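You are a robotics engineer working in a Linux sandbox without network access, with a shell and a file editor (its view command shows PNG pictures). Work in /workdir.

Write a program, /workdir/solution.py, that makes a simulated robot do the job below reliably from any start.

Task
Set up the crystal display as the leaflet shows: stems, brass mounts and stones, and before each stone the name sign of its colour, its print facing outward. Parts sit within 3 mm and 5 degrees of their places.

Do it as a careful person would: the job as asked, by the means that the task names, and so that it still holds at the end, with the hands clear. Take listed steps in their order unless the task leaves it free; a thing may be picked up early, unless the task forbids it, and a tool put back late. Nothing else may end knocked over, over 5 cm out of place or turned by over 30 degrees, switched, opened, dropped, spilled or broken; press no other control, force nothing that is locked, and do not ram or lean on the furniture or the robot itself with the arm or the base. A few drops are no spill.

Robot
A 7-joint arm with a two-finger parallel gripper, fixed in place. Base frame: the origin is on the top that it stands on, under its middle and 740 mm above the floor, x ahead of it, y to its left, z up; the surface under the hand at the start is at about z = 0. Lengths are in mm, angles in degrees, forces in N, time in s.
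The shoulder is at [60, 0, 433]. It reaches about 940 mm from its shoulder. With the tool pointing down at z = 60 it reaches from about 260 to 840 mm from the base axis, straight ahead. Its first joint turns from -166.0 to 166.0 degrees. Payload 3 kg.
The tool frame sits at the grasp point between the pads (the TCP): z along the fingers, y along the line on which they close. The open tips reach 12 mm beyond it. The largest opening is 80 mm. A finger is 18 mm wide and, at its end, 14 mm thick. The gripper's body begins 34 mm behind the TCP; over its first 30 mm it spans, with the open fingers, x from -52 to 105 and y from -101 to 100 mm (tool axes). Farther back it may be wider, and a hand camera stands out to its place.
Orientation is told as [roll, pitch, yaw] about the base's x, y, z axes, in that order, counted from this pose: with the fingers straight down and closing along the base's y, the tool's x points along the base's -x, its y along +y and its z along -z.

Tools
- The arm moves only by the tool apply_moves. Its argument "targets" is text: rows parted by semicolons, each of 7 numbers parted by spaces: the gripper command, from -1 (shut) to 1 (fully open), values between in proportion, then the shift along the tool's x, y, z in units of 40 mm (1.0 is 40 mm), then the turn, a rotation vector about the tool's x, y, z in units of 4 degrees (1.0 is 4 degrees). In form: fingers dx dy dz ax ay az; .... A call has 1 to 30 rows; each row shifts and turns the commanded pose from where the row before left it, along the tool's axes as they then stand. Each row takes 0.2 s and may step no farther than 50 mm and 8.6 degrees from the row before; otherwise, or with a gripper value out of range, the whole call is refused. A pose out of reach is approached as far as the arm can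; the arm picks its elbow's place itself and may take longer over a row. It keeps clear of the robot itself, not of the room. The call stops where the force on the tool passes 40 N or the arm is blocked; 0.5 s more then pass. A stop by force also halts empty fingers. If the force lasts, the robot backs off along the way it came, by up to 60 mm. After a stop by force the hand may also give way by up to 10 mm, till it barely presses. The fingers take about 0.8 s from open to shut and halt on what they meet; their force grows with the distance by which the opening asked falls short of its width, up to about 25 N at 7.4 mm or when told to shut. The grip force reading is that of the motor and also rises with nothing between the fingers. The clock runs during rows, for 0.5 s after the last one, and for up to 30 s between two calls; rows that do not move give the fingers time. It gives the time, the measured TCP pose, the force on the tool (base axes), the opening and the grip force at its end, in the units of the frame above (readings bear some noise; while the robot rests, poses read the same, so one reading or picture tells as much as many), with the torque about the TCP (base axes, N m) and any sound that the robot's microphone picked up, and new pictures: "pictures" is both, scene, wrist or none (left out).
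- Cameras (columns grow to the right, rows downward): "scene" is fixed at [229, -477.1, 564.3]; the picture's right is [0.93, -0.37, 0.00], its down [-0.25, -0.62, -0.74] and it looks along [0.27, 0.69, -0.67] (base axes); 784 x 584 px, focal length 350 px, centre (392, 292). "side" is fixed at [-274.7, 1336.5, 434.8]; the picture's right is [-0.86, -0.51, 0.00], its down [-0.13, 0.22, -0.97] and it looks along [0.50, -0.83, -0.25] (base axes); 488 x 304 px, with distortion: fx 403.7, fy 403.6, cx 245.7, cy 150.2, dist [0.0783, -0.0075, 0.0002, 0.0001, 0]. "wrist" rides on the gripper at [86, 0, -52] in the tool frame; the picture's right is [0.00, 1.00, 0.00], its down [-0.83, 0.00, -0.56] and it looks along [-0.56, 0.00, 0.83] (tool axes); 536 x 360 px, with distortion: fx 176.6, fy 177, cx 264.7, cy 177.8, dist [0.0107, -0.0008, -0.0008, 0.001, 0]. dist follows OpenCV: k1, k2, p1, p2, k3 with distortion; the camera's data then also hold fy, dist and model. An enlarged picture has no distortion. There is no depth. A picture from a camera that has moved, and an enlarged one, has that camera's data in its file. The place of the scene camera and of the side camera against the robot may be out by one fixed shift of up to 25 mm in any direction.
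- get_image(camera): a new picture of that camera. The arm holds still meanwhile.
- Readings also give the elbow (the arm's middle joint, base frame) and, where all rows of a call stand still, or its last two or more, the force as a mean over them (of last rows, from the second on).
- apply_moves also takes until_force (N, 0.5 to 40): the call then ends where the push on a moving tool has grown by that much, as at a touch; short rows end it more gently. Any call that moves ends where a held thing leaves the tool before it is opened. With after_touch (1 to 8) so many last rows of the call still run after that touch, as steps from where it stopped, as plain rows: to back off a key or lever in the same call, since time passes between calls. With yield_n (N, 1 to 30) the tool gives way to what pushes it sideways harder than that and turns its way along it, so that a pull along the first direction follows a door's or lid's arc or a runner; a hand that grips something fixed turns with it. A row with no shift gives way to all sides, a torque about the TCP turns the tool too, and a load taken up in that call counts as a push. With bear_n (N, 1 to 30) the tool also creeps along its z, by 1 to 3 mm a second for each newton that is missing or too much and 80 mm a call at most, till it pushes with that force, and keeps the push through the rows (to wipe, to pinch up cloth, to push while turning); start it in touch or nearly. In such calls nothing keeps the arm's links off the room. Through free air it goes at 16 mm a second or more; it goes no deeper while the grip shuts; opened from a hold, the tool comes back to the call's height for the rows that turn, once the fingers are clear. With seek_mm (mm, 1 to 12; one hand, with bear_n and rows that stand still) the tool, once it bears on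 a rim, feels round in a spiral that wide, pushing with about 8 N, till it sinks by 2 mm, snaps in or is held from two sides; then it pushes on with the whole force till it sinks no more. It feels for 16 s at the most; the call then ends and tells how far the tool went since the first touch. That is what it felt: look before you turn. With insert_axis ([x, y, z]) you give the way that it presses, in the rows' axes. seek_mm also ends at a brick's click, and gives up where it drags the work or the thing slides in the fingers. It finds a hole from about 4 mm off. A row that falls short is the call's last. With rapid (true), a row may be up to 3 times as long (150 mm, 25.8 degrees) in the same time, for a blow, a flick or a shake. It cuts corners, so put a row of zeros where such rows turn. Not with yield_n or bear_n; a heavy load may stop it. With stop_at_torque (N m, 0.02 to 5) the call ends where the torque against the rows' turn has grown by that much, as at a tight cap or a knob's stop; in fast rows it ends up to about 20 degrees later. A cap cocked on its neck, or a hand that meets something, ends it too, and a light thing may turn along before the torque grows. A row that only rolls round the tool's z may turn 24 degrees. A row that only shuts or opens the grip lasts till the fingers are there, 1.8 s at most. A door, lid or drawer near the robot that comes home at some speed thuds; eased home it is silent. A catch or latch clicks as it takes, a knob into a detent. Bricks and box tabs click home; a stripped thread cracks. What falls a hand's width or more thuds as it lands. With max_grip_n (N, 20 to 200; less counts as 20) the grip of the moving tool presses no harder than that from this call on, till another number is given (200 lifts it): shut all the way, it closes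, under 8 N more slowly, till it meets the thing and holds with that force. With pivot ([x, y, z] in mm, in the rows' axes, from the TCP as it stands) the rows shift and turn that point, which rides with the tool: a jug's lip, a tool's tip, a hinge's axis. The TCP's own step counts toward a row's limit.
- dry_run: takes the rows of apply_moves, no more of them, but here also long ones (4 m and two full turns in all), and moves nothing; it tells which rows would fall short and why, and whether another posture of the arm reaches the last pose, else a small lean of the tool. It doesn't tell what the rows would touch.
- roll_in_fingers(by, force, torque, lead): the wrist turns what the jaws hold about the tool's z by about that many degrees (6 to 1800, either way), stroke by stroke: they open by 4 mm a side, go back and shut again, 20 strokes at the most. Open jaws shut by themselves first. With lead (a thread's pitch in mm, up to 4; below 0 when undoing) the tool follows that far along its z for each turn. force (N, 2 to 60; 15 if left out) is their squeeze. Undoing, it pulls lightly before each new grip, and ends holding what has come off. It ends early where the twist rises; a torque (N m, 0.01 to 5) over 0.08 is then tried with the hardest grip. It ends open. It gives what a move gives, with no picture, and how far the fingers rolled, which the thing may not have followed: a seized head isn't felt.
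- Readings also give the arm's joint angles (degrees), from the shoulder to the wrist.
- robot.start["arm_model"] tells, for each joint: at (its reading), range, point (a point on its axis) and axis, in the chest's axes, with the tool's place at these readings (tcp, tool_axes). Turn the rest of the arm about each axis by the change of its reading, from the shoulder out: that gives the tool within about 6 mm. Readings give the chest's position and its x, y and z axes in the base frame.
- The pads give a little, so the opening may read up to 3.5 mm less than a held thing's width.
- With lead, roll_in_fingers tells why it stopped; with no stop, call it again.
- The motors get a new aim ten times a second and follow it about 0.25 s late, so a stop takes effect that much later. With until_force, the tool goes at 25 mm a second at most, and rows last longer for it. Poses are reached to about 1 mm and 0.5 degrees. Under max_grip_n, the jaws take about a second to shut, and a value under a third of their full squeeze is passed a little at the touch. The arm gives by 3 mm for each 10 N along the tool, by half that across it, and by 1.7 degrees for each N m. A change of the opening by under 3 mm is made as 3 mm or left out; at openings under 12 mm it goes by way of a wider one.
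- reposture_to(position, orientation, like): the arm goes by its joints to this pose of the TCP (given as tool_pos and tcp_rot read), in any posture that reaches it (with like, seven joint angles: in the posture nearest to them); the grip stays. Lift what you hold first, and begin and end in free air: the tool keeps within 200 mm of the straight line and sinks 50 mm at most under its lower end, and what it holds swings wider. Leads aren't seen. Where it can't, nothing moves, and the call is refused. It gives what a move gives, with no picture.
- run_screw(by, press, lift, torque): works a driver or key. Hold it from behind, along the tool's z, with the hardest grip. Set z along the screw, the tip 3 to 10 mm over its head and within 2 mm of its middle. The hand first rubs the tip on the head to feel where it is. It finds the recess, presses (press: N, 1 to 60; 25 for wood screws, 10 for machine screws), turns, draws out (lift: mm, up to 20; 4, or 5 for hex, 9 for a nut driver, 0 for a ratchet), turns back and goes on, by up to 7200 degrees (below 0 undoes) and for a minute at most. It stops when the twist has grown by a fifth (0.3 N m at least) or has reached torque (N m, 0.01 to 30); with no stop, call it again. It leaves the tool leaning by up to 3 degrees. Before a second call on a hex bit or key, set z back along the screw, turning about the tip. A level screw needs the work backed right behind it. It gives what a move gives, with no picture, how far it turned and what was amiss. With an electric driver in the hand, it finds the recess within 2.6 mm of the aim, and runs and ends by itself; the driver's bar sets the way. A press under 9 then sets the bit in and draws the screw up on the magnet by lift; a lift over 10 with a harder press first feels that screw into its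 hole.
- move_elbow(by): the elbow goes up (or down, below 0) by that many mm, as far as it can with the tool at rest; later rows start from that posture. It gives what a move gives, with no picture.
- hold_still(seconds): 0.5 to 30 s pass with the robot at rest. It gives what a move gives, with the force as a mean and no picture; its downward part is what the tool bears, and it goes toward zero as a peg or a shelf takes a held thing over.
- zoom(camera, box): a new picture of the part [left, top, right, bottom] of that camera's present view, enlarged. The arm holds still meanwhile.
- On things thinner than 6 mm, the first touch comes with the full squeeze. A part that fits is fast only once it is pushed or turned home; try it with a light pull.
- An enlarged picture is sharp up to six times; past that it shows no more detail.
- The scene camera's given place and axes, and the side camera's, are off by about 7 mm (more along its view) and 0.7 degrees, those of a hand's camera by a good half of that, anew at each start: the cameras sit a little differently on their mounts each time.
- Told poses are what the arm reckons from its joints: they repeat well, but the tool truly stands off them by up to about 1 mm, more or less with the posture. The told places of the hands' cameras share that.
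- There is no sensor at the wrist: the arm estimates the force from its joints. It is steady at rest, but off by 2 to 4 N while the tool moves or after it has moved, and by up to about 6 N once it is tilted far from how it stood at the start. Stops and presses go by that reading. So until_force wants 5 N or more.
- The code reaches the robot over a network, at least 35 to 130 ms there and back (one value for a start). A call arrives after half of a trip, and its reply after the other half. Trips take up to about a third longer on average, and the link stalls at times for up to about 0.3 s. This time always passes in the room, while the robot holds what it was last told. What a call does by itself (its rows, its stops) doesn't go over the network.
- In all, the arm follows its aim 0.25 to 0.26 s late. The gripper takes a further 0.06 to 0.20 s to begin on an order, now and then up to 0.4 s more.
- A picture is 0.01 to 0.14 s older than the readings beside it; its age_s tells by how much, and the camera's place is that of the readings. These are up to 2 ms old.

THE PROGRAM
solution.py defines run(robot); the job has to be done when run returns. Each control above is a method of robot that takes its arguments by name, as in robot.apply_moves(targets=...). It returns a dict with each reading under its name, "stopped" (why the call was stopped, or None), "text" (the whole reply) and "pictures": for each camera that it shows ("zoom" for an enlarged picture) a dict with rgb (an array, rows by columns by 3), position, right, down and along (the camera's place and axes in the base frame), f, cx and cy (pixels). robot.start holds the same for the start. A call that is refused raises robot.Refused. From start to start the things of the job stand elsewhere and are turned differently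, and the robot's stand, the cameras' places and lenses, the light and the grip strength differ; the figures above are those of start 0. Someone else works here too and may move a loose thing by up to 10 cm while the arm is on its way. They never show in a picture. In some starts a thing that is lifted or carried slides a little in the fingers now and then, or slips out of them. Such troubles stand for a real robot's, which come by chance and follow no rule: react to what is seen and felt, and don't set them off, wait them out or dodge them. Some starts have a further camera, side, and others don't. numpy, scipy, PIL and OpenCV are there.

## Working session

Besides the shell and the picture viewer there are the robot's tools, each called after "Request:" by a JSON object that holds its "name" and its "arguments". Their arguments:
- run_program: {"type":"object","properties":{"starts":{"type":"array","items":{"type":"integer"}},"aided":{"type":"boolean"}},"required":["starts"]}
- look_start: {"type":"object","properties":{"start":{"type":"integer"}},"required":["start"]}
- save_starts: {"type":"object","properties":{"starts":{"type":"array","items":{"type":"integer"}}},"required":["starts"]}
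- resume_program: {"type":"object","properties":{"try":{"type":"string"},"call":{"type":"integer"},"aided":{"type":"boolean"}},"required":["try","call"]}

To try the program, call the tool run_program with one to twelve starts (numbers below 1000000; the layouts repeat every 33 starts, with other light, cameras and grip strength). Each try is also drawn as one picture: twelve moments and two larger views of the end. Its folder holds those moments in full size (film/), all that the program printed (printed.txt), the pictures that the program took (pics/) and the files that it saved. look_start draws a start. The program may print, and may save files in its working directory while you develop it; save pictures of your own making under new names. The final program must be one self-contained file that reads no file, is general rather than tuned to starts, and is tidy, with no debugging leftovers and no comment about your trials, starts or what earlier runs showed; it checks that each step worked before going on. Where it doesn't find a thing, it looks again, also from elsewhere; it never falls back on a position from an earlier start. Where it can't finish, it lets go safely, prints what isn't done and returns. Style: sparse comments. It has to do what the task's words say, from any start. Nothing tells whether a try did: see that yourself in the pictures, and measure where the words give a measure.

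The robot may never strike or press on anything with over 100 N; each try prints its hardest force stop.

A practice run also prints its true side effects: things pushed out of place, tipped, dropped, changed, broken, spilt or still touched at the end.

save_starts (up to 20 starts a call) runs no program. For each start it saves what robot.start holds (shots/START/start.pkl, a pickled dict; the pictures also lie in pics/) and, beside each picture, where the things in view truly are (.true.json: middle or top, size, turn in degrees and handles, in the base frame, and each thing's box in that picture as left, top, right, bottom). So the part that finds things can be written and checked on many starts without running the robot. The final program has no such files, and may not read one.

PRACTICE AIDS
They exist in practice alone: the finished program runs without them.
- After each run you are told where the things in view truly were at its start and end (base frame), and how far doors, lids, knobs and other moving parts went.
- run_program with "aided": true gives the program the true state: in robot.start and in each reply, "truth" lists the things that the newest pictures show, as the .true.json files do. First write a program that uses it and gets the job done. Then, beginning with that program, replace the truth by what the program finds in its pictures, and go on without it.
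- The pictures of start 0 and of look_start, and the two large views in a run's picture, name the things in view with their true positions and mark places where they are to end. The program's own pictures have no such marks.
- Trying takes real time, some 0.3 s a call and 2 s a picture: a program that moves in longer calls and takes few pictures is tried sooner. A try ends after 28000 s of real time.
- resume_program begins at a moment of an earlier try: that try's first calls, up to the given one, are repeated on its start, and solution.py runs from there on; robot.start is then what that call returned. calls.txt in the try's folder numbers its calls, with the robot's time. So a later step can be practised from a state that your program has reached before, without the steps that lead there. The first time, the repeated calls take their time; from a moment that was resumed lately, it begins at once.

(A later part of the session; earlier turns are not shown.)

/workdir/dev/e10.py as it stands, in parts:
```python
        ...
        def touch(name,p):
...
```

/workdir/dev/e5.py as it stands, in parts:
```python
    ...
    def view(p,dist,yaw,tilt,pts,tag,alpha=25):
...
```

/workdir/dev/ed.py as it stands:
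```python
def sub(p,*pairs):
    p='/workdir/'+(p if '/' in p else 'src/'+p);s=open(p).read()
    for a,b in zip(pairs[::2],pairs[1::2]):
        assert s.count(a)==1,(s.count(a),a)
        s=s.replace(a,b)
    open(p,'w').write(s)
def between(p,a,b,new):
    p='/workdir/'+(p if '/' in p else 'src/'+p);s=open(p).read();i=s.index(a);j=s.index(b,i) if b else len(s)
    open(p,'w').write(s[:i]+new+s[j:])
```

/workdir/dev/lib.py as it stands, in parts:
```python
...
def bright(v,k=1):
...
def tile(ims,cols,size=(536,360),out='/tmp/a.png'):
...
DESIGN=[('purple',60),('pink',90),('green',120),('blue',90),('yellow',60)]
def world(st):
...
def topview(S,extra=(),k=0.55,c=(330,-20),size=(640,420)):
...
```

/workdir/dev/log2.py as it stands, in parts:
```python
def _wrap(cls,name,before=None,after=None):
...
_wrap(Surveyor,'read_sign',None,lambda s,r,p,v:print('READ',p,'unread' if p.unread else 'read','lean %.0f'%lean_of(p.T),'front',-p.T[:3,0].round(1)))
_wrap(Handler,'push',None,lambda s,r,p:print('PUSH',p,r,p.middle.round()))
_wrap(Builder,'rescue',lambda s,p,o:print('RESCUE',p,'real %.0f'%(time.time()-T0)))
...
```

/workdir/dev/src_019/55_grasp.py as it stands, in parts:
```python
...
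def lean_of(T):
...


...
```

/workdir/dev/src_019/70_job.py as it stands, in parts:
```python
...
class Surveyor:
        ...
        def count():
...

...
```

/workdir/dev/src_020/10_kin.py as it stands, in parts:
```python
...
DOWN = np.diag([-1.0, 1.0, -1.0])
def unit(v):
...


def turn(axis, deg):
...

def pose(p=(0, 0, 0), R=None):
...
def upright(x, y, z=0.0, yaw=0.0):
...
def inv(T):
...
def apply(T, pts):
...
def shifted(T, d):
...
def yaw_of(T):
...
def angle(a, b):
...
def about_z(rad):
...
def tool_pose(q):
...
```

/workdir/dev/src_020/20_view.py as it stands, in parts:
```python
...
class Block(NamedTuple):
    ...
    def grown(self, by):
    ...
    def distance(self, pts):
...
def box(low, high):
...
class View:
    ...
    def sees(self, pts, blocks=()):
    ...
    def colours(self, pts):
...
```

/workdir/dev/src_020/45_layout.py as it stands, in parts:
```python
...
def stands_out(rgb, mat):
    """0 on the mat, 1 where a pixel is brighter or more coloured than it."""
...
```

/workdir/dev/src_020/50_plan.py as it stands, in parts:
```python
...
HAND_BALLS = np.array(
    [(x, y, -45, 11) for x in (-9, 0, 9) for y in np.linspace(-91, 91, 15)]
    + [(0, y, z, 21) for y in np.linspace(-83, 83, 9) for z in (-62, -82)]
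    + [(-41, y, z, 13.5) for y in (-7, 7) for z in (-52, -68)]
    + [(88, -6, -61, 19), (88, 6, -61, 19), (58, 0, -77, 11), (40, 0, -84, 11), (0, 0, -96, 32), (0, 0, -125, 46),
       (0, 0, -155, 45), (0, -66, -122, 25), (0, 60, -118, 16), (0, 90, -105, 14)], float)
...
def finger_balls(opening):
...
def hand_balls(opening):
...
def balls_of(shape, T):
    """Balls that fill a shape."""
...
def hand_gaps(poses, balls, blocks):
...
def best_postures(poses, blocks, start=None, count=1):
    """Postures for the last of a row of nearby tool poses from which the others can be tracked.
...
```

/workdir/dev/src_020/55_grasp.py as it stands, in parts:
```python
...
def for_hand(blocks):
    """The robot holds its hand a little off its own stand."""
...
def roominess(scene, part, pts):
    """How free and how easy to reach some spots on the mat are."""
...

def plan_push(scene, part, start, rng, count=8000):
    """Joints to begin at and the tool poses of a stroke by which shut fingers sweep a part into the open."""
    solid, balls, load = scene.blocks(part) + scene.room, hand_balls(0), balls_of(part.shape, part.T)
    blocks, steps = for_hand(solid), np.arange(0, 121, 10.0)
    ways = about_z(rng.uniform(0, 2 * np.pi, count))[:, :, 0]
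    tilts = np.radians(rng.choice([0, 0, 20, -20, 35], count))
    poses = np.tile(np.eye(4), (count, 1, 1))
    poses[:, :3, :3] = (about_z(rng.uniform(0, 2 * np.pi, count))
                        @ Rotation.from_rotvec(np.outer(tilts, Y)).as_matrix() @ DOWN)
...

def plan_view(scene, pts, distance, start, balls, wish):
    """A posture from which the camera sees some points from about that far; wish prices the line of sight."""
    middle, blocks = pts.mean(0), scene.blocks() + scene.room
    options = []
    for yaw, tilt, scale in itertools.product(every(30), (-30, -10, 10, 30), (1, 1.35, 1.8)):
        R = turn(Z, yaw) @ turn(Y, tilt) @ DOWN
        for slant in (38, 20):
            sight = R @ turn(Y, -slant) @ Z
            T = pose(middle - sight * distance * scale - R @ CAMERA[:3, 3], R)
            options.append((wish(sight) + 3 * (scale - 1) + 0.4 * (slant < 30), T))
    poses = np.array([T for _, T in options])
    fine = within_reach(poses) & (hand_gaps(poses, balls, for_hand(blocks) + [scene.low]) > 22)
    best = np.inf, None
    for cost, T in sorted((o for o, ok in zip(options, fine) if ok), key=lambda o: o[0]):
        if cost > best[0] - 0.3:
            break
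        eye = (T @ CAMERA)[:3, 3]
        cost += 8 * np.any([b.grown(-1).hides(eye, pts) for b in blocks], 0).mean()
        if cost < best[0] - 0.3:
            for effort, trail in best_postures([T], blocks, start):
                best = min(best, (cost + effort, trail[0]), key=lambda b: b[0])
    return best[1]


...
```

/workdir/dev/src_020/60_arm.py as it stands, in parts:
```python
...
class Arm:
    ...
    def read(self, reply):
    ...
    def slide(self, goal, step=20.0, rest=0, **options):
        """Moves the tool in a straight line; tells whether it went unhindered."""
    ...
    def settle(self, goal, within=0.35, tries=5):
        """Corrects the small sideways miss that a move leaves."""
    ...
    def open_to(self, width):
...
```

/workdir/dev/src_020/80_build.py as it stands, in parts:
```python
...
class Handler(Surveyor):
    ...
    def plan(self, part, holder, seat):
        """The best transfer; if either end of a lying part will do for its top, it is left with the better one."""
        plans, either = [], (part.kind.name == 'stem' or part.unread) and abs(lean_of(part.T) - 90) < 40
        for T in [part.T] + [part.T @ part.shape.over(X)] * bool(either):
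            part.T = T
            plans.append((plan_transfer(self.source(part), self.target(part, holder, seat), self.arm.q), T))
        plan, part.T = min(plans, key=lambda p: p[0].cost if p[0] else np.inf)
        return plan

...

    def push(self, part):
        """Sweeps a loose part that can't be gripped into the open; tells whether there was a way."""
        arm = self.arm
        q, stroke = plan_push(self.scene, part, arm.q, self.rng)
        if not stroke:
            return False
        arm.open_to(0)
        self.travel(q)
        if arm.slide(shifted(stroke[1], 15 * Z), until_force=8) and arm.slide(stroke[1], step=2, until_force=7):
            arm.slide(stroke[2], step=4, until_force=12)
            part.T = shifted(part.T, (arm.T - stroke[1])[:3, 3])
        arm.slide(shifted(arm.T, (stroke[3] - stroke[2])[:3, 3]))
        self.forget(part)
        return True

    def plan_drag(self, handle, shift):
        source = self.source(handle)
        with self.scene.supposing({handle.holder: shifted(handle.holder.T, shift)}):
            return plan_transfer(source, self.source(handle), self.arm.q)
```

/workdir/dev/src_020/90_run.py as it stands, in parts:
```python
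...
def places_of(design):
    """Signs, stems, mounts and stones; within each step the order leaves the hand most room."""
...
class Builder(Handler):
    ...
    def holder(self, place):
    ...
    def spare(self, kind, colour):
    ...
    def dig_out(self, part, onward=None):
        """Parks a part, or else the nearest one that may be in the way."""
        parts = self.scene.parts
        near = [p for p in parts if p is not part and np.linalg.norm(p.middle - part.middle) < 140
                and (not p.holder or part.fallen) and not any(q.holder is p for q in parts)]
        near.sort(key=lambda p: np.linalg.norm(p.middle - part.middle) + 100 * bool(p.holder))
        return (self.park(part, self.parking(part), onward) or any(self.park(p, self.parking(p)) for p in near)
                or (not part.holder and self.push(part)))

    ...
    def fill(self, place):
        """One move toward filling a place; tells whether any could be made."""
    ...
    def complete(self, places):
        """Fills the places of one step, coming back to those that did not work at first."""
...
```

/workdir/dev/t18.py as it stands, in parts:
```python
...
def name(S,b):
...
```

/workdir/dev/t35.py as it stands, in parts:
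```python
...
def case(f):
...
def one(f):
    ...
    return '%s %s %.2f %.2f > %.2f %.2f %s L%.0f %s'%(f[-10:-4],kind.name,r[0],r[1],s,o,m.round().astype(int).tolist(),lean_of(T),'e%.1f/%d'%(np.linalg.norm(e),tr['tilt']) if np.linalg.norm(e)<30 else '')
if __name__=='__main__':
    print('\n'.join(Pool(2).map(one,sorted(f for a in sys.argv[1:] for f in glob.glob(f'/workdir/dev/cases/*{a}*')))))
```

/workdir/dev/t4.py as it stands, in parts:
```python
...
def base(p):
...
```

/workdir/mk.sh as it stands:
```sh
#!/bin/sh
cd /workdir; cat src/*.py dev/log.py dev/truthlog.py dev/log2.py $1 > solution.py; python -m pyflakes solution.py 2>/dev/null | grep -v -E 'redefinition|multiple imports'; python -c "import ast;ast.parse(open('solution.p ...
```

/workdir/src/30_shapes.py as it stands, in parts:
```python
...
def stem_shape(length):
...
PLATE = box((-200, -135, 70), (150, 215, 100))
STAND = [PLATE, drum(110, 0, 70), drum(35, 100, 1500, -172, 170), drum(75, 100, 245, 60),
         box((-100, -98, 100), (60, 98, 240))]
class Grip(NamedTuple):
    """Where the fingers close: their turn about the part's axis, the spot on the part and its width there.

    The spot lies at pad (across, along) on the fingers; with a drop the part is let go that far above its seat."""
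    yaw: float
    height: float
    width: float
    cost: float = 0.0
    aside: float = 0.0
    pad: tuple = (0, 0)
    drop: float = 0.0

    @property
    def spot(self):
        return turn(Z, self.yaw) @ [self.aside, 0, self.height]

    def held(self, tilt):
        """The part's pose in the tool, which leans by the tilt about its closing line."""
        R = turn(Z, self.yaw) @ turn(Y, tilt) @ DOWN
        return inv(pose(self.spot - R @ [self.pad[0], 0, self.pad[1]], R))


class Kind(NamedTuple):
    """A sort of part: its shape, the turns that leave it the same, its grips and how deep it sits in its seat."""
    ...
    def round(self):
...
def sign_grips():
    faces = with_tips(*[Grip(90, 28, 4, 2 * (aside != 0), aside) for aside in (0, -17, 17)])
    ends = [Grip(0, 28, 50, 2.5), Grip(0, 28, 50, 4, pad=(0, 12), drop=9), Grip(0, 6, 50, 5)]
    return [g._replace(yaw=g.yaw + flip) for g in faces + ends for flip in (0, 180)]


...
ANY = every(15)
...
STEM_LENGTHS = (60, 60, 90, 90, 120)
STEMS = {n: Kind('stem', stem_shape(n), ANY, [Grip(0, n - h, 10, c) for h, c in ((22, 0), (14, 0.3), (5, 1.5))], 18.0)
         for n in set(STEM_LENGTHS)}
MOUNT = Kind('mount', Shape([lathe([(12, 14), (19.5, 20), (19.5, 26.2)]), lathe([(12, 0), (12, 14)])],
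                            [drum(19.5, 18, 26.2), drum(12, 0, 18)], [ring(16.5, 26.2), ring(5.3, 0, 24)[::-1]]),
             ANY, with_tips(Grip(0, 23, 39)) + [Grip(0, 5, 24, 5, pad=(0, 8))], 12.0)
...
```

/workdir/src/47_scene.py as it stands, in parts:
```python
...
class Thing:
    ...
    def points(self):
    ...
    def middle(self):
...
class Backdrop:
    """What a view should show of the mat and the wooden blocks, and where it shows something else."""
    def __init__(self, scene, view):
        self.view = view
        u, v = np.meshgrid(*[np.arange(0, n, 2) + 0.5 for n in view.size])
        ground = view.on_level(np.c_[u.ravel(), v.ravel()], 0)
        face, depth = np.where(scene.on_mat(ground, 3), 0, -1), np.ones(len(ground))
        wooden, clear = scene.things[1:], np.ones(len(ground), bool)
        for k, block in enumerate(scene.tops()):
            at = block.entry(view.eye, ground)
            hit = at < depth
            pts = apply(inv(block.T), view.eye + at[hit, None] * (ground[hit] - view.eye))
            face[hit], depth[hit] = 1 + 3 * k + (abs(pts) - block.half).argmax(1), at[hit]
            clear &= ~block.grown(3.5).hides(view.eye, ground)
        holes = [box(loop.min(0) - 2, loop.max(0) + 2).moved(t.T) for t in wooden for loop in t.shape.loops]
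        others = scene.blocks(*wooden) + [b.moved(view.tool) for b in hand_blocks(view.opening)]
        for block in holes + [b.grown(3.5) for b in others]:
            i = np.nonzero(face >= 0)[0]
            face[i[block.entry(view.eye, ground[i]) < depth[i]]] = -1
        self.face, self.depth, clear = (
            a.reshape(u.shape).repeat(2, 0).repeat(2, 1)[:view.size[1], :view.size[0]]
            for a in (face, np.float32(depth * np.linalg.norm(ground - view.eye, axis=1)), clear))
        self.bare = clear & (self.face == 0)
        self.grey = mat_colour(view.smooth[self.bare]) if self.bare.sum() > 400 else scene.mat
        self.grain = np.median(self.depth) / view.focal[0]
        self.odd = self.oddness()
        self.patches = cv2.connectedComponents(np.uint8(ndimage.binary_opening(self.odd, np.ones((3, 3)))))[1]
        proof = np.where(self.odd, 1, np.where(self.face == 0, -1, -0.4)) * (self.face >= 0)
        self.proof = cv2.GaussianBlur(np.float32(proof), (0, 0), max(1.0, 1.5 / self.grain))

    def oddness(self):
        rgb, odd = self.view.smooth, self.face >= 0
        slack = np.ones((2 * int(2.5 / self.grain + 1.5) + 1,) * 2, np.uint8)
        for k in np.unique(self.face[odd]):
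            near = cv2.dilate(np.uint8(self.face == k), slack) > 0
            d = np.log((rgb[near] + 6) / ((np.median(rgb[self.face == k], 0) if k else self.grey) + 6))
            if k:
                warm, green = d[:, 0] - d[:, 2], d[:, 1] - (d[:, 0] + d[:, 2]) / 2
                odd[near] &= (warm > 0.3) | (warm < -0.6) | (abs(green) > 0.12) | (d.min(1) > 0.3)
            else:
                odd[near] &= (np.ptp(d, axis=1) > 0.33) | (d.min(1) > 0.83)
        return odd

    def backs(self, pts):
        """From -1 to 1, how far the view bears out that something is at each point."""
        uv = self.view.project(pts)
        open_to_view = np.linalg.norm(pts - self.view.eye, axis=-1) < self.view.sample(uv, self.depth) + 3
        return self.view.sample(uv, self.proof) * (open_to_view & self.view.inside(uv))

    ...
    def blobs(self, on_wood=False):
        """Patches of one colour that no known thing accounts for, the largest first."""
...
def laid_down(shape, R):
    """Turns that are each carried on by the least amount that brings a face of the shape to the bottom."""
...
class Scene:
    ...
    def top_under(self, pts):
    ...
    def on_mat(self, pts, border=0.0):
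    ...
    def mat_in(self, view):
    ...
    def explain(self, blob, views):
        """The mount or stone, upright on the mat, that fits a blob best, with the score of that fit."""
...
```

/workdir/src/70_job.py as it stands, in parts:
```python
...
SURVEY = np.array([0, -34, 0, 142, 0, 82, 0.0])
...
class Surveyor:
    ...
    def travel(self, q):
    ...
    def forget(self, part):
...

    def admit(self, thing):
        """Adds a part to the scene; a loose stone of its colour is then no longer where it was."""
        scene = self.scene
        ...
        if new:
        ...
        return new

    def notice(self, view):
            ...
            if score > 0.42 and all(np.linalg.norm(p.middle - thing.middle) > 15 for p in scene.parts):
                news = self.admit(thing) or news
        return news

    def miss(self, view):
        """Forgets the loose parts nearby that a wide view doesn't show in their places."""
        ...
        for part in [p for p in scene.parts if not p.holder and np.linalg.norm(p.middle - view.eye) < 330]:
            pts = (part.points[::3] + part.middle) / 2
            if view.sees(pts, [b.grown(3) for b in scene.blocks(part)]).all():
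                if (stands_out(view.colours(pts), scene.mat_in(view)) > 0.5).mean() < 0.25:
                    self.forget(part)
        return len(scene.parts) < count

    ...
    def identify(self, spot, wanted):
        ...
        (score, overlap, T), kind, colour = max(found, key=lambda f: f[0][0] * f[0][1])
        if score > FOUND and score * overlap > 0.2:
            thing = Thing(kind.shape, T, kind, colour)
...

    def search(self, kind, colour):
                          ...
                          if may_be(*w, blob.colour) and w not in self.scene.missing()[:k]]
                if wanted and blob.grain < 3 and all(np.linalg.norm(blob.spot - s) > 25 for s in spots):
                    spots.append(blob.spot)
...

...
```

```bash
cd /workdir && cat > /tmp/e3.py <<'E'
from ed import *
between('55_grasp.py','def plan_push(','def plan_view(','''def pressed(part):
    """Signs and stems are drawn along under the fingertips; other parts are pushed from the side."""
    return part.kind.name in ('sign', 'stem')


def touches(scene, part, rng, count=12000):
    """Random tool poses with the shut fingers at a part, ways to go from there, and the spots that touch."""
    square = np.radians([yaw_of(t.T) for t in scene.things] + [np.degrees(np.arctan2(*part.T[1::-1, 2]))])
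    headings = np.where(rng.random((2, count)) < 0.4, rng.uniform(0, 2 * np.pi, (2, count)),
                        rng.choice(square, (2, count)) + np.pi / 2 * rng.integers(0, 4, (2, count)))
    tilts = np.radians(rng.choice([0, 0, 15, -15, 30, -30, 42], count))
    poses, ways = np.tile(np.eye(4), (count, 1, 1)), about_z(headings[1])[:, :, 0]
    poses[:, :3, :3] = about_z(headings[0]) @ Rotation.from_rotvec(np.outer(tilts, Y)).as_matrix() @ DOWN
    tips = np.c_[np.where(tilts, -9 * np.sign(tilts), rng.uniform(-7, 7, count)), rng.uniform(-11, 11, count),
                 np.full(count, 12.0)]
    balls = rng.choice(balls_of(part.shape, part.T), count)
    if pressed(part):
        poses[:, :3, 3] = balls[:, :3] + balls[:, 3:] * Z - np.einsum('nij,nj->ni', poses[:, :3, :3], tips)
        return poses, ways, tips
    poses[:, :3, 3] = balls[:, :3] - 22 * ways + rng.uniform(-10, 10, (count, 3))
    poses[:, 2, 3] = part.points[:, 2].min() + 1.5 + 12 * np.cos(tilts) + 9 * abs(np.sin(tilts))
    ahead = poses.copy()
    ahead[:, :3, 3] += 10 * ways
    before, after = (hand_gaps(p, finger_balls(0), part.blocks) for p in (poses, ahead))
    return [a[(before > 2) & (after < -2)] for a in (poses, ways, tips)]


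def plan_push(scene, part, start, rng):
    """Joints to begin at and the tool poses of a stroke by which shut fingers bring a part into the open."""
    solid, balls, load = scene.blocks(part) + scene.room, hand_balls(0), balls_of(part.shape, part.T)
    blocks, steps = for_hand(solid), np.r_[0:20:4, 20:161:10].astype(float)
    poses, ways, tips = touches(scene, part, rng)
    clear, options = hand_gaps(poses, balls, blocks), []

    def moved(T, shifts):
        return [shifted(T, s) for s in shifts]

    i = np.nonzero((clear > 1.2) & (hand_gaps(poses, HAND_BALLS, part.blocks) > 2))[0]
    for k in i[:500]:
        T, shifts = poses[k], np.outer(steps, ways[k])
        axis = part.T[:3, 2]
        lag = (shifts - np.outer(shifts @ axis, axis)) / 2 * (part.kind.name == 'stem')
        free = ((hand_gaps(moved(T, shifts), balls, blocks) > 1.2)
                & (hand_gaps(moved(pose(2 * Z), shifts - lag), load, solid) > -1.5)
                & (abs(tips[k] - 12 * Z - lag @ T[:3, :3]) < [10.5, 14.5, 0.7]).all(1))
        merits = np.where(np.minimum.accumulate(free) & (steps > 0),
                          roominess(scene, part, part.middle + shifts - lag) - 0.02 * steps, -np.inf)
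        aside = abs(np.cross(ways[k], part.middle - T[:3, 3])[2]) * (0.05 if pressed(part) else 1)
        options.append((merits.max() + min(clear[k], 3) - aside - angle(T[:3, 2], -Z) / 15,
                        T, shifted(T, shifts[merits.argmax()])))
    lifts = np.outer(np.arange(0, 81, 10.0), Z)
    for merit, first, last in sorted(options, key=lambda o: -o[0])[:150]:
        if merit > -np.inf and min(hand_gaps(moved(T, lifts), balls, blocks).min() for T in (first, last)) > 1.2:
            stroke = [shifted(first, lifts[-1]), first, last, shifted(last, lifts[-1])]
            for _, trail in best_postures(stroke[::-1], solid, start):
                return trail[-1], stroke
    return None, None


''')
between('80_build.py','    def push(self, part):','    def plan_drag(','''    def push(self, part):
        """Moves a loose part that can't be gripped toward the open; tells whether there was a way."""
        arm = self.arm
        q, stroke = plan_push(self.scene, part, arm.q, self.rng)
        if not stroke:
            return False
        arm.open_to(0)
        self.travel(q)
        _, first, last, end = stroke
        if arm.slide(shifted(first, 12 * Z), until_force=8):
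            arm.settle(shifted(first, 12 * Z), 0.5, 3)
            arm.slide(shifted(first, -5 * pressed(part) * Z), step=1.5, until_force=6)
        if arm.miss(first) < 6:
            begin = arm.T
            arm.slide(shifted(begin, -1.8 * pressed(part) * Z), step=1)
            arm.slide(shifted(arm.T, (last - first)[:3, 3]), step=4, until_force=12)
            part.T = shifted(part.T, (arm.T - begin)[:3, 3])
        arm.slide(shifted(arm.T, (end - last)[:3, 3]))
        self.forget(part)
        return True

''')
sub('80_build.py','''if either end of a lying part will do for its top, it is left with the better one."""
        plans, either = [], (part.kind.name == 'stem' or part.unread) and abs(lean_of(part.T) - 90) < 40''',
'''if either end of a fallen part will do for its top, it is left with the better one."""
        plans, either = [], (part.kind.name == 'stem' or part.unread) and lean_of(part.T) > 40''')
sub('30_shapes.py','''STEMS = {n: Kind('stem', stem_shape(n), ANY, [Grip(0, n - h, 10, c) for h, c in ((22, 0), (14, 0.3), (5, 1.5))], 18.0)
         for n in set(STEM_LENGTHS)}''','''STEM_GRIPS = {22: 0, 14: 0.3, 5: 1.5, 34: 2.5, 50: 3}
STEMS = {n: Kind('stem', stem_shape(n), ANY, [Grip(0, n - h, 10, c) for h, c in STEM_GRIPS.items() if n - h > 30], 18.0)
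         for n in set(STEM_LENGTHS)}''')
between('70_job.py','    def admit(','    def miss(','''    def twin(self, thing):
        return next((p for p in self.scene.parts if p.kind is thing.kind and p.colour and p.colour == thing.colour), None)

    def notice(self, view):
        """Adds the upright mounts and stones that a view shows unaccounted for; tells whether there were any."""
        scene, news = self.scene, False
        for blob in [b for b in Backdrop(scene, view).blobs() if b.grain < 2.5][:6]:
            score, thing = scene.explain(blob, [view])
            if score < 0.42 or any(np.linalg.norm(p.middle - thing.middle) < 15 for p in scene.parts):
                continue
            twin = self.twin(thing)
            if twin:
                if twin.holder or twin is self.part or self.shown(twin, view):
                    continue
                scene.parts.remove(twin)
            scene.parts.append(thing)
            news = True
        return news

    def shown(self, part, view):
        """Whether a wide view shows something in a loose part's place, or None if that is out of its sight."""
        pts = (part.points[::3] + part.middle) / 2
        if not view.sees(pts, [b.grown(3) for b in self.scene.blocks(part)]).all():
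            return None
        return bool((stands_out(view.colours(pts), self.scene.mat_in(view)) > 0.5).mean() >= 0.25)

''')
between('70_job.py','''            pts = (part.points[::3] + part.middle) / 2
            if view.sees''','''        return len(scene.parts) < count''','''            if self.shown(part, view) is False:
                self.forget(part)
''')
sub('70_job.py','score * overlap > 0.2:','score * overlap > 0.25:','''            self.admit(thing)
''','''            scene.parts.append(thing)
''')
E
PYTHONPATH=dev python3 /tmp/e3.py; grep -n 'admit\|def stands_out' -A3 src/*.py | head -20
cat > dev/t36.py <<'E'
from lib import *
from t35 import case
# colours of false blobs
ims=[]
for n in ('020_35_170','020_35_183','020_44_192','020_47_031','020_47_117','020_35_175'):
    V,spot,kind,S,r,tr=case(f'/workdir/dev/cases/{n}.pkl');v=V[0];B=Backdrop(S,v);im=bright(v);im[B.odd&(np.indices(B.odd.shape).sum(0)%4==0)]=(0,255,0);im[B.face<0]//=2;ims.append(im)
    d=np.log((v.smooth[B.odd]+6)/(B.grey+6));print(n,spot.round(),np.median(d,0),np.percentile(np.ptp(d,axis=1),[50,90]),B.grey)
tile(ims,3,(402,270))
E
cd dev; python3 t36.py
```

```text
src/45_layout.py:35:def stands_out(rgb, mat):
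src/45_layout.py-36-    """0 on the mat, 1 where a pixel is brighter or more coloured than it."""
src/45_layout.py-37-    level = np.log((rgb + 8) / (mat + 8))
src/45_layout.py-38-    return np.clip(np.maximum((level.max(-1) - 0.6) / 0.35, (np.ptp(level, axis=-1) - 0.18) / 0.2), 0, 1)
020_35_170 [ 25. 192.  12.] [0.89 0.97 1.08] [0.2  0.31] [36.92 28.57 21.59]
020_35_183 [-105.   54.    8.] [0.96 1.06 1.17] [0.21 0.26] [22.64 16.75 11.86]
020_44_192 [ 42. 176.  12.] [0.72 0.84 1.07] [0.35 0.37] [39.49 32.36 26.44]
020_47_031 [125. -50.  12.] [0.86 0.87 0.84] [0.04 0.42] [31.56 26.51 23.25]
020_47_117 [121.  16.  12.] [-0.73 -0.85 -1.08] [0.35 0.38] [51.52 43.28 36.95]
020_35_175 [98. 85. 10.] [0.88 0.97 1.09] [0.21 0.24] [36.77 30.07 25.6 ]
```

View /tmp/a.png

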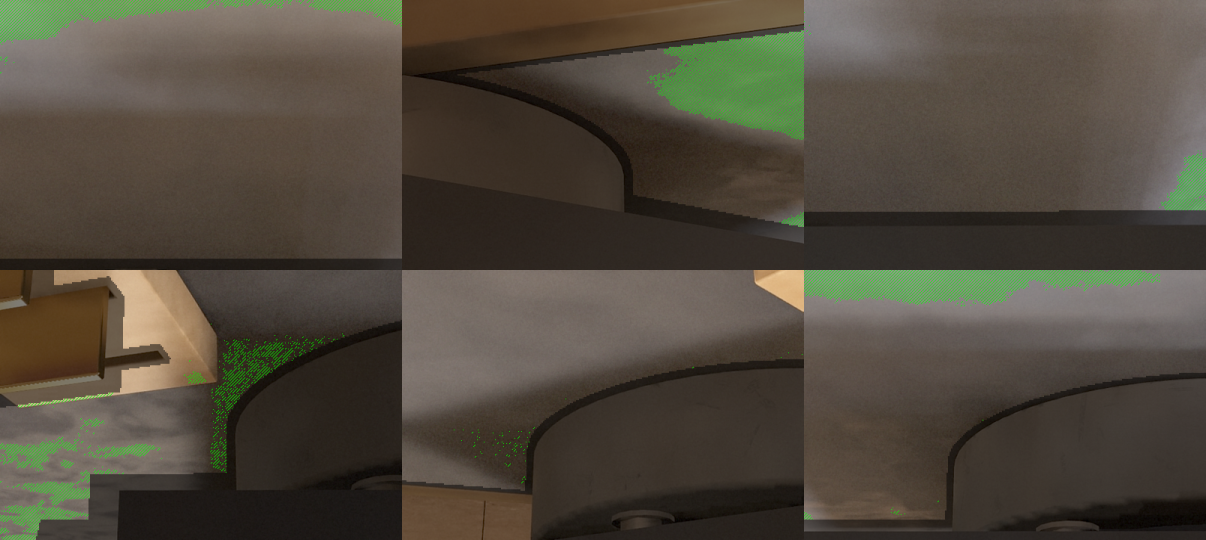

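```bash
cd /workdir && cat > /tmp/e4.py <<'E'
from ed import *
between('47_scene.py','    def oddness(self):','    def backs(','''    def oddness(self, mat):
        rgb, odd = self.view.smooth, self.face >= 0
        slack = np.ones((2 * int(2.5 / self.grain + 1.5) + 1,) * 2, np.uint8)
        for k in np.unique(self.face[odd]):
            near = cv2.dilate(np.uint8(self.face == k), slack) > 0
            for usual in [np.median(rgb[self.face == k], 0)] if k else [self.grey, mat]:
                d = np.log((rgb[near] + 6) / (usual + 6))
                if k:
                    warm, green = d[:, 0] - d[:, 2], d[:, 1] - (d[:, 0] + d[:, 2]) / 2
                    odd[near] &= (warm > 0.3) | (warm < -0.6) | (abs(green) > 0.12) | (d.min(1) > 0.3)
                else:
                    odd[near] &= (np.ptp(d, axis=1) > 0.33 - 0.3 * np.minimum(d.max(1), 0)) | (d.min(1) > 0.83)
        return odd

''')
sub('47_scene.py','self.oddness()','self.oddness(scene.mat)')
sub('70_job.py','''                if wanted and blob.grain < 3 and all(np.linalg.norm(blob.spot - s) > 25 for s in spots):''',
'''                if (wanted and blob.grain < 3 and PLATE.distance(blob.spot * [1, 1, 0] + 85 * Z) > -14.9
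                        and all(np.linalg.norm(blob.spot - s) > 25 for s in spots)):''')
sub('70_job.py','''PLATE.distance(blob.spot * [1, 1, 0] + 85 * Z) > -14.9''','''not COVERED.distance(blob.spot) < 0''',
'''not COVERED.distance(blob.spot) < 0''','''COVERED.distance(blob.spot) > 0''')
sub('30_shapes.py','''STAND = [''','''COVERED = box((-200, -105, -50), (120, 185, 100))
STAND = [''')
E
PYTHONPATH=dev python3 /tmp/e4.py
cat > dev/mc.py <<'E'
from lib import *
from multiprocessing import Pool
# mc.py kind n [seed0] : kinematic trial of the recovery planning after a random drop
class Fake(Builder):
    def __init__(s,S):
        s.scene=S;s.rng=np.random.default_rng(0);s.part=s.grip=s.held=None;s.lost=[];s.failed=[];s.last_seen={};s.log=[]
        s.arm=type('A',(),dict(q=SURVEY.copy(),T=tool_pose(SURVEY),opening=0))()
    def take(s,part,plan):
        part.holder=part.seat=None;s.part=part;s.grip=plan.grip;s.held=plan.held;s.arm.q=plan.take.q_loaded;s.arm.T=tool_pose(s.arm.q);s.cost=plan.cost;part.T=s.arm.T@s.held
    def put(s,holder,seat):
        p=s.part;s.part=None;p.holder,p.seat,p.local=holder,seat if holder else None,seat
        if lean_of(seat)>30:
            p.T=rest(s.scene,p.kind,seat[:3,:3],p.middle)
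        s.log.append('%s%s>%s(%.0f)'%('' if p is s.victim else '*',p.kind.name[:3],'bed' if lean_of(seat)>30 else 'mat' if not holder else 'goal' if holder.root is s.scene.base else 'rack',s.cost))
    def push(s,part):
        q,st=plan_push(s.scene,part,s.arm.q,s.rng)
        if not st: s.log.append('nopush');return False
        d=(st[2]-st[1])[:3,3];a=part.T[:3,2]
        if part.kind.name=='stem': d=d-(d-a*(d@a))/2
        part.T=rest(s.scene,part.kind,part.T[:3,:3],part.middle+d);s.log.append('push%.0f'%np.linalg.norm(d));return True
    def drag(s,h,shift): h.holder.T=shifted(h.holder.T,shift);s.log.append('drag')
def rest(S,kind,R,p):
    sh=kind.shape;l=lean_of(R)
    if kind is MOUNT and 30<l<130: R=turn(unit(np.cross(Z,R[:,2])),69-l)@R
    elif kind.name=='stone' and kind.round and l>30: R=turn(unit(np.cross(Z,R[:,2])),94-l)@R
    else: R=laid_down(sh,Rotation.from_matrix(R[None])).as_matrix()[0]
    T=pose(p,R)@pose(-sh.middle);T=shifted(T,(S.top_under(p)-apply(T,sh.points)[:,2].min())*Z)
    return T@upright(0,0,0,np.degrees(np.arctan2(T[2,1],T[2,0]))*kind.round)
def setup(name,seed):
    rng=np.random.default_rng(seed);S=world(int(rng.integers(20)));B=Fake(S)
    for p in S.parts: p.seat=p.local if p.holder else None
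    B.places=places_of(DESIGN);k={'sign':0,'stem':5,'mount':10,'stone':15}[name]+rng.integers(5)
    for pl in B.places[:k]:
        p=B.spare(pl.kind,pl.colour)[0];p.holder,p.seat,p.local=B.holder(pl),pl.seat,pl.seat;pl.part=p
    pl=B.places[k];c=B.spare(pl.kind,pl.colour);p=B.victim=c[rng.integers(len(c))];a=p.middle;b=(B.holder(pl).T@pl.seat)[:3,3];p.holder=p.seat=None
    others=S.blocks(p)+S.room
    for _ in range(1000):
        at=a+(b-a)*rng.uniform()**1.5+rng.normal(0,40,3);R=turn(Z,rng.uniform(0,360))@turn(Y,90)@turn(Z,rng.choice([0,180]) if name=='sign' else rng.uniform(0,360))
        if name=='mount' and rng.random()<.2: R=turn(Y,180)
        p.T=rest(S,p.kind,R,at)
        ok=lambda T:hand_gaps([pose(Z)],balls_of(p.shape,T),others)[0]>0 and S.on_mat(T[:3,3],20)
        if ok(p.T): break
    if name!='sign' and p.T[2,3]<19 and rng.random()<.6:
        d=unit(np.cross(p.T[:3,2],Z)+1e-9)*rng.choice([-1,1])
        for step in range(150):
            opts=[shifted(pose(p.middle,turn(Z,t))@pose(-p.middle)@p.T,d) for t in ((0,2,-2) if name=='stem' else (0,))];opts=[T for T in opts if ok(T)]
            if not opts: break
            p.T=opts[0]
    return S,B,p,pl
def one(a):
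    S,B,p,pl=setup(*a);t=time.time();where=p.middle.round().astype(int).tolist();rel=apply(inv(S.base.T),p.middle).round().astype(int).tolist()[:2]
    for _ in range(16):
        if pl.part and not(p.fallen): break
        if pl.part: pl.part.holder=None;B.scene.parts.remove(pl.part);B.log.append('other');pl.part=None
        if not B.fill(pl): break
    return '%s %s%d %s base%s %s %.0fs'%('ok  ' if pl.part is p else 'FAIL',a[0],a[1],where,rel,' '.join(B.log)[:110],time.time()-t)
if __name__=='__main__':
    seeds=eval(sys.argv[2]);out=Pool(2).map(one,[(k,s) for k in sys.argv[1].split(',') for s in seeds],1)
    hard=[o for o in out if o[0]=='F' or '*' in o or o.count('push')>3 or 'other' in o];print('\n'.join(hard))
    print(len(out),'cases; fails',sum(o[0]=='F' for o in out),'direct',sum(o.count('>')==1 and 'push' not in o for o in out),'pushed',sum('push' in o for o in out))
    open('/tmp/mc.txt','w').write('\n'.join(out))
E
time OMP_NUM_THREADS=1 timeout 570 python3 dev/mc.py sign 'range(40)'
```

```text
FAIL sign0 [594, -81, 22] base[132, -198] push70 push4 push4 push4 push4 push4 push4 push4 push4 push4 push4 push4 push4 push4 push4 push4 160s
FAIL sign3 [165, 90, 2] base[-176, -141] nopush nopush 7s
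40 cases; fails 2 direct 22 pushed 6
real	2m41.159s
user	5m0.478s
sys	0m2.498s
```

```bash
cd /workdir && sed -i 's/rng.choice(\[0, 0, 15, -15, 30, -30, 42\], count)/rng.choice([0, 0, 0, 15, -15, 30, -30, 42, -42, 55, -55], count)/' src/55_grasp.py && cat > dev/t37.py <<'E'
from mc import *
S,B,p,pl=setup(sys.argv[1],int(sys.argv[2]));ims=[]
for k in range(int(sys.argv[3])):
    ims.append(topview(S,[(np.eye(4),balls_of(p.shape,p.T),(0,0,255))],.9,p.middle[:2],(500,400)))
    print(p.middle.round(),'lean',lean_of(p.T).round(),'room',roominess(S,p,p.middle[None]),B.fill(pl),B.log)
tile(ims,len(ims),(500,400))
E
cd dev; python3 t37.py sign 3 3;python3 t37.py sign 0 3
```

```text
[165.  90.   2.] lean 90.0 room [-106.08] False ['nopush', 'nopush']
[165.  90.   2.] lean 90.0 room [-106.08] False ['nopush', 'nopush', 'nopush', 'nopush']
[165.  90.   2.] lean 90.0 room [-106.08] False ['nopush', 'nopush', 'nopush', 'nopush', 'nopush', 'nopush']
[594. -81.  22.] lean 90.0 room [-5.] True ['push70']
[547. -29.   2.] lean 90.0 room [55.3] True ['push70', 'push4']
[544. -27.   2.] lean 90.0 room [55.57] True ['push70', 'push4', 'push4']
```

View /tmp/a.png

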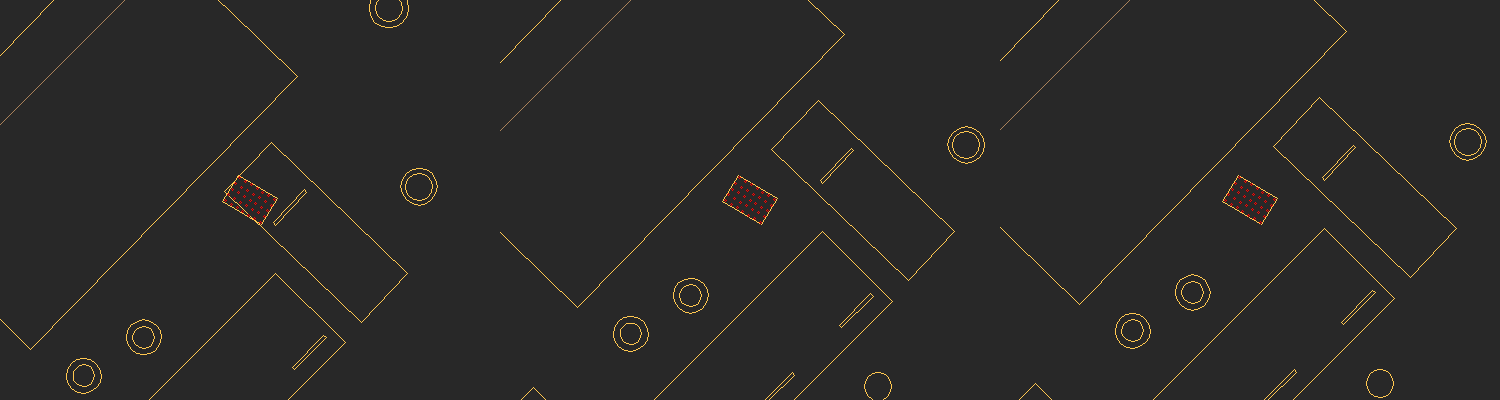

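```bash
cd /workdir && cat > /tmp/e5.py <<'E'
from ed import *
sub('30_shapes.py','''    drop: float = 0.0

''','''    drop: float = 0.0
    roll: float = 0.0

''','''R = turn(Z, self.yaw) @ turn(Y, tilt) @ DOWN''','''R = turn(Z, self.yaw) @ turn(X, self.roll) @ turn(Y, tilt) @ DOWN''',
'''Grip(0, 6, 50, 5)]''','''Grip(0, 6, 50, 5),
            Grip(0, 17, 34, 4, roll=90)]''',
'''with a drop the part is let go that far above its seat."""''','''with a drop the part is let go that far above its seat.
    With a roll of 90 degrees they close along the axis."""''')
E
PYTHONPATH=dev python3 /tmp/e5.py; cat > dev/t38.py <<'E'
from mc import *
S,B,p,pl=setup('sign',3)
poses,ways,tips=touches(S,p,B.rng,40000);solid=S.blocks(p)+S.room
c=hand_gaps(poses,hand_balls(0),for_hand(solid));i=np.nonzero(c>1.2)[0];print(len(i));t=time.time()
ok=[k for k in i[:600] if best_postures([poses[k]],solid)];print(len(ok),time.time()-t)
for k in ok[:8]: print(poses[k][:3,3].round(),poses[k][:3,2],poses[k][:3,0],c[k].round(1))
E
cd dev; python3 t38.py; python3 t37.py sign 0 4
```

```text
0
0 2.574920654296875e-05
[594. -81.  22.] lean 90.0 room [-5.] True ['sig>bed(8)']
[262. 491.   2.] lean 90.0 room [130.] True ['sig>bed(8)']
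[190. 535.  98.] lean 90.0 room [-90.] True ['sig>bed(8)', 'sig>goal(10)']Traceback (most recent call last):
  File "/workdir/dev/t37.py", line 5, in <module>
    print(p.middle.round(),'lean',lean_of(p.T).round(),'room',roominess(S,p,p.middle[None]),B.fill(pl),B.log)
                                                                                            ~~~~~~^^^^
  File "/workdir/src/90_run.py", line 173, in fill
    return self.fetch(place, holder)
           ~~~~~~~~~~^^^^^^^^^^^^^^^
  File "/workdir/src/90_run.py", line 187, in fetch
    return self.search(place.kind, place.colour)
           ~~~~~~~~~~~^^^^^^^^^^^^^^^^^^^^^^^^^^
  File "/workdir/src/70_job.py", line 331, in search
    for view in self.sweep(near, reach=420.0, nooks=True):
                ~~~~~~~~~~^^^^^^^^^^^^^^^^^^^^^^^^^^^^^^^
  File "/workdir/src/70_job.py", line 122, in sweep
    view = self.see(patch, 290 if nooks else 340, border=None)
  File "/workdir/src/70_job.py", line 91, in see
    self.travel(q)
    ~~~~~~~~~~~^^^
  File "/workdir/src/70_job.py", line 70, in travel
    if way and self.follow(way):
               ~~~~~~~~~~~^^^^^
  File "/workdir/src/70_job.py", line 59, in follow
    there = self.arm.hop(q)
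            ^^^^^^^^^^^^
AttributeError: 'A' object has no attribute 'hop'
```

```bash
cd /workdir && cat > /tmp/e6.py <<'E'
from ed import *
sub('55_grasp.py','''def plan_push(scene, part, start, rng):
    """Joints to begin at and the tool poses of a stroke by which shut fingers bring a part into the open."""''',
'''def plan_push(scene, part, start, rng, far):
    """Joints to begin at and the tool poses of a stroke by which shut fingers move a part: far, or to more room."""''',
'''        merits = np.where(np.minimum.accumulate(free) & (steps > 0),
                          roominess(scene, part, part.middle + shifts - lag) - 0.02 * steps, -np.inf)''',
'''        room = roominess(scene, part, part.middle + shifts - lag)
        gain = room - room[0] + steps * far
        merits = np.where(np.minimum.accumulate(free) & (gain > 1.5), gain - 0.02 * steps, -np.inf)''')
sub('80_build.py','def push(self, part):','def push(self, part, far=False):','arm.q, self.rng)','arm.q, self.rng, far)')
sub('90_run.py','''for p in near)
                or (not part.holder and self.push(part)))''','''for p in near)
                or (not part.holder and self.push(part, far=True)))''')
sub('dev/mc.py','def push(s,part):','def push(s,part,far=False):','s.arm.q,s.rng)','s.arm.q,s.rng,far)')
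sub('dev/log2.py',"_wrap(Handler,'push',None,lambda s,r,p:","_wrap(Handler,'push',None,lambda s,r,p,*a:")
E
PYTHONPATH=dev python3 /tmp/e6.py; (time OMP_NUM_THREADS=1 python3 dev/mc.py stem,mount,stone 'range(50)') > /tmp/mc1.txt 2>&1; cat /tmp/mc1.txt
```

```text
Still running in the background as job /tmp/bash_jobs.1000/4ae9cf91154d (pid 6623).
```

```bash
cat /tmp/mc1.txt
```

```text
multiprocessing.pool.RemoteTraceback: 
"""
Traceback (most recent call last):
  File "/workdir/dev/mc.py", line 55, in one
    if not B.fill(pl): break
           ~~~~~~^^^^
  File "/workdir/src/90_run.py", line 173, in fill
    return self.fetch(place, holder)
           ~~~~~~~~~~^^^^^^^^^^^^^^^
  File "/workdir/src/90_run.py", line 188, in fetch
    parts.sort(key=lambda p: (p.holder is not holder, not p.fallen, p.root is self.scene.base,
    ~~~~~~~~~~^^^^^^^^^^^^^^^^^^^^^^^^^^^^^^^^^^^^^^^^^^^^^^^^^^^^^^^^^^^^^^^^^^^^^^^^^^^^^^^^
  File "/workdir/src/90_run.py", line 189, in <lambda>
    np.linalg.norm(p.middle - holder.middle)))
                              ^^^^^^^^^^^^^
AttributeError: 'NoneType' object has no attribute 'middle'
"""

The above exception was the direct cause of the following exception:

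Traceback (most recent call last):
  File "/workdir/dev/mc.py", line 58, in <module>
    seeds=eval(sys.argv[2]);out=Pool(2).map(one,[(k,s) for k in sys.argv[1].split(',') for s in seeds],1)
                                ~~~~~~~~~~~^^^^^^^^^^^^^^^^^^^^^^^^^^^^^^^^^^^^^^^^^^^^^^^^^^^^^^^^^^^^^^
AttributeError: 'NoneType' object has no attribute 'middle'

real	12m1.934s
user	23m49.126s
sys	0m4.068s
```

```bash
cd /workdir && python3 - <<'E'
s=open('dev/mc.py').read()
a=s.index("    for _ in range(16):");b=s.index("if __name__")
s=s[:a]+'''    n=B.places.index(pl)//5*5+5;B.search=lambda *a:False
    for _ in range(3):
        for k in range(0,n,5):
            if time.time()-t<400: B.complete(B.places[k:k+5])
    done=all(q.part for q in B.places[:n]);log=[l for l in B.log if not(l[0]=='*' and 'goal' in l)]
    r='%s %s%d %s base%s %s %.0fs'%('ok  ' if done else 'FAIL',a[0],a[1],where,rel,' '.join(log)[:110],time.time()-t)
    open('/tmp/mc.log','a').write(r+'\\n');return r
'''+s[b:]
open('dev/mc.py','w').write(s)
E
rm -f /tmp/mc.log; (OMP_NUM_THREADS=1 nohup nice python3 dev/mc.py stem,mount,stone,sign 'range(50)' > /tmp/mc1.txt 2>&1 &) ; ./mk.sh; echo ok
```

```text
ok
```

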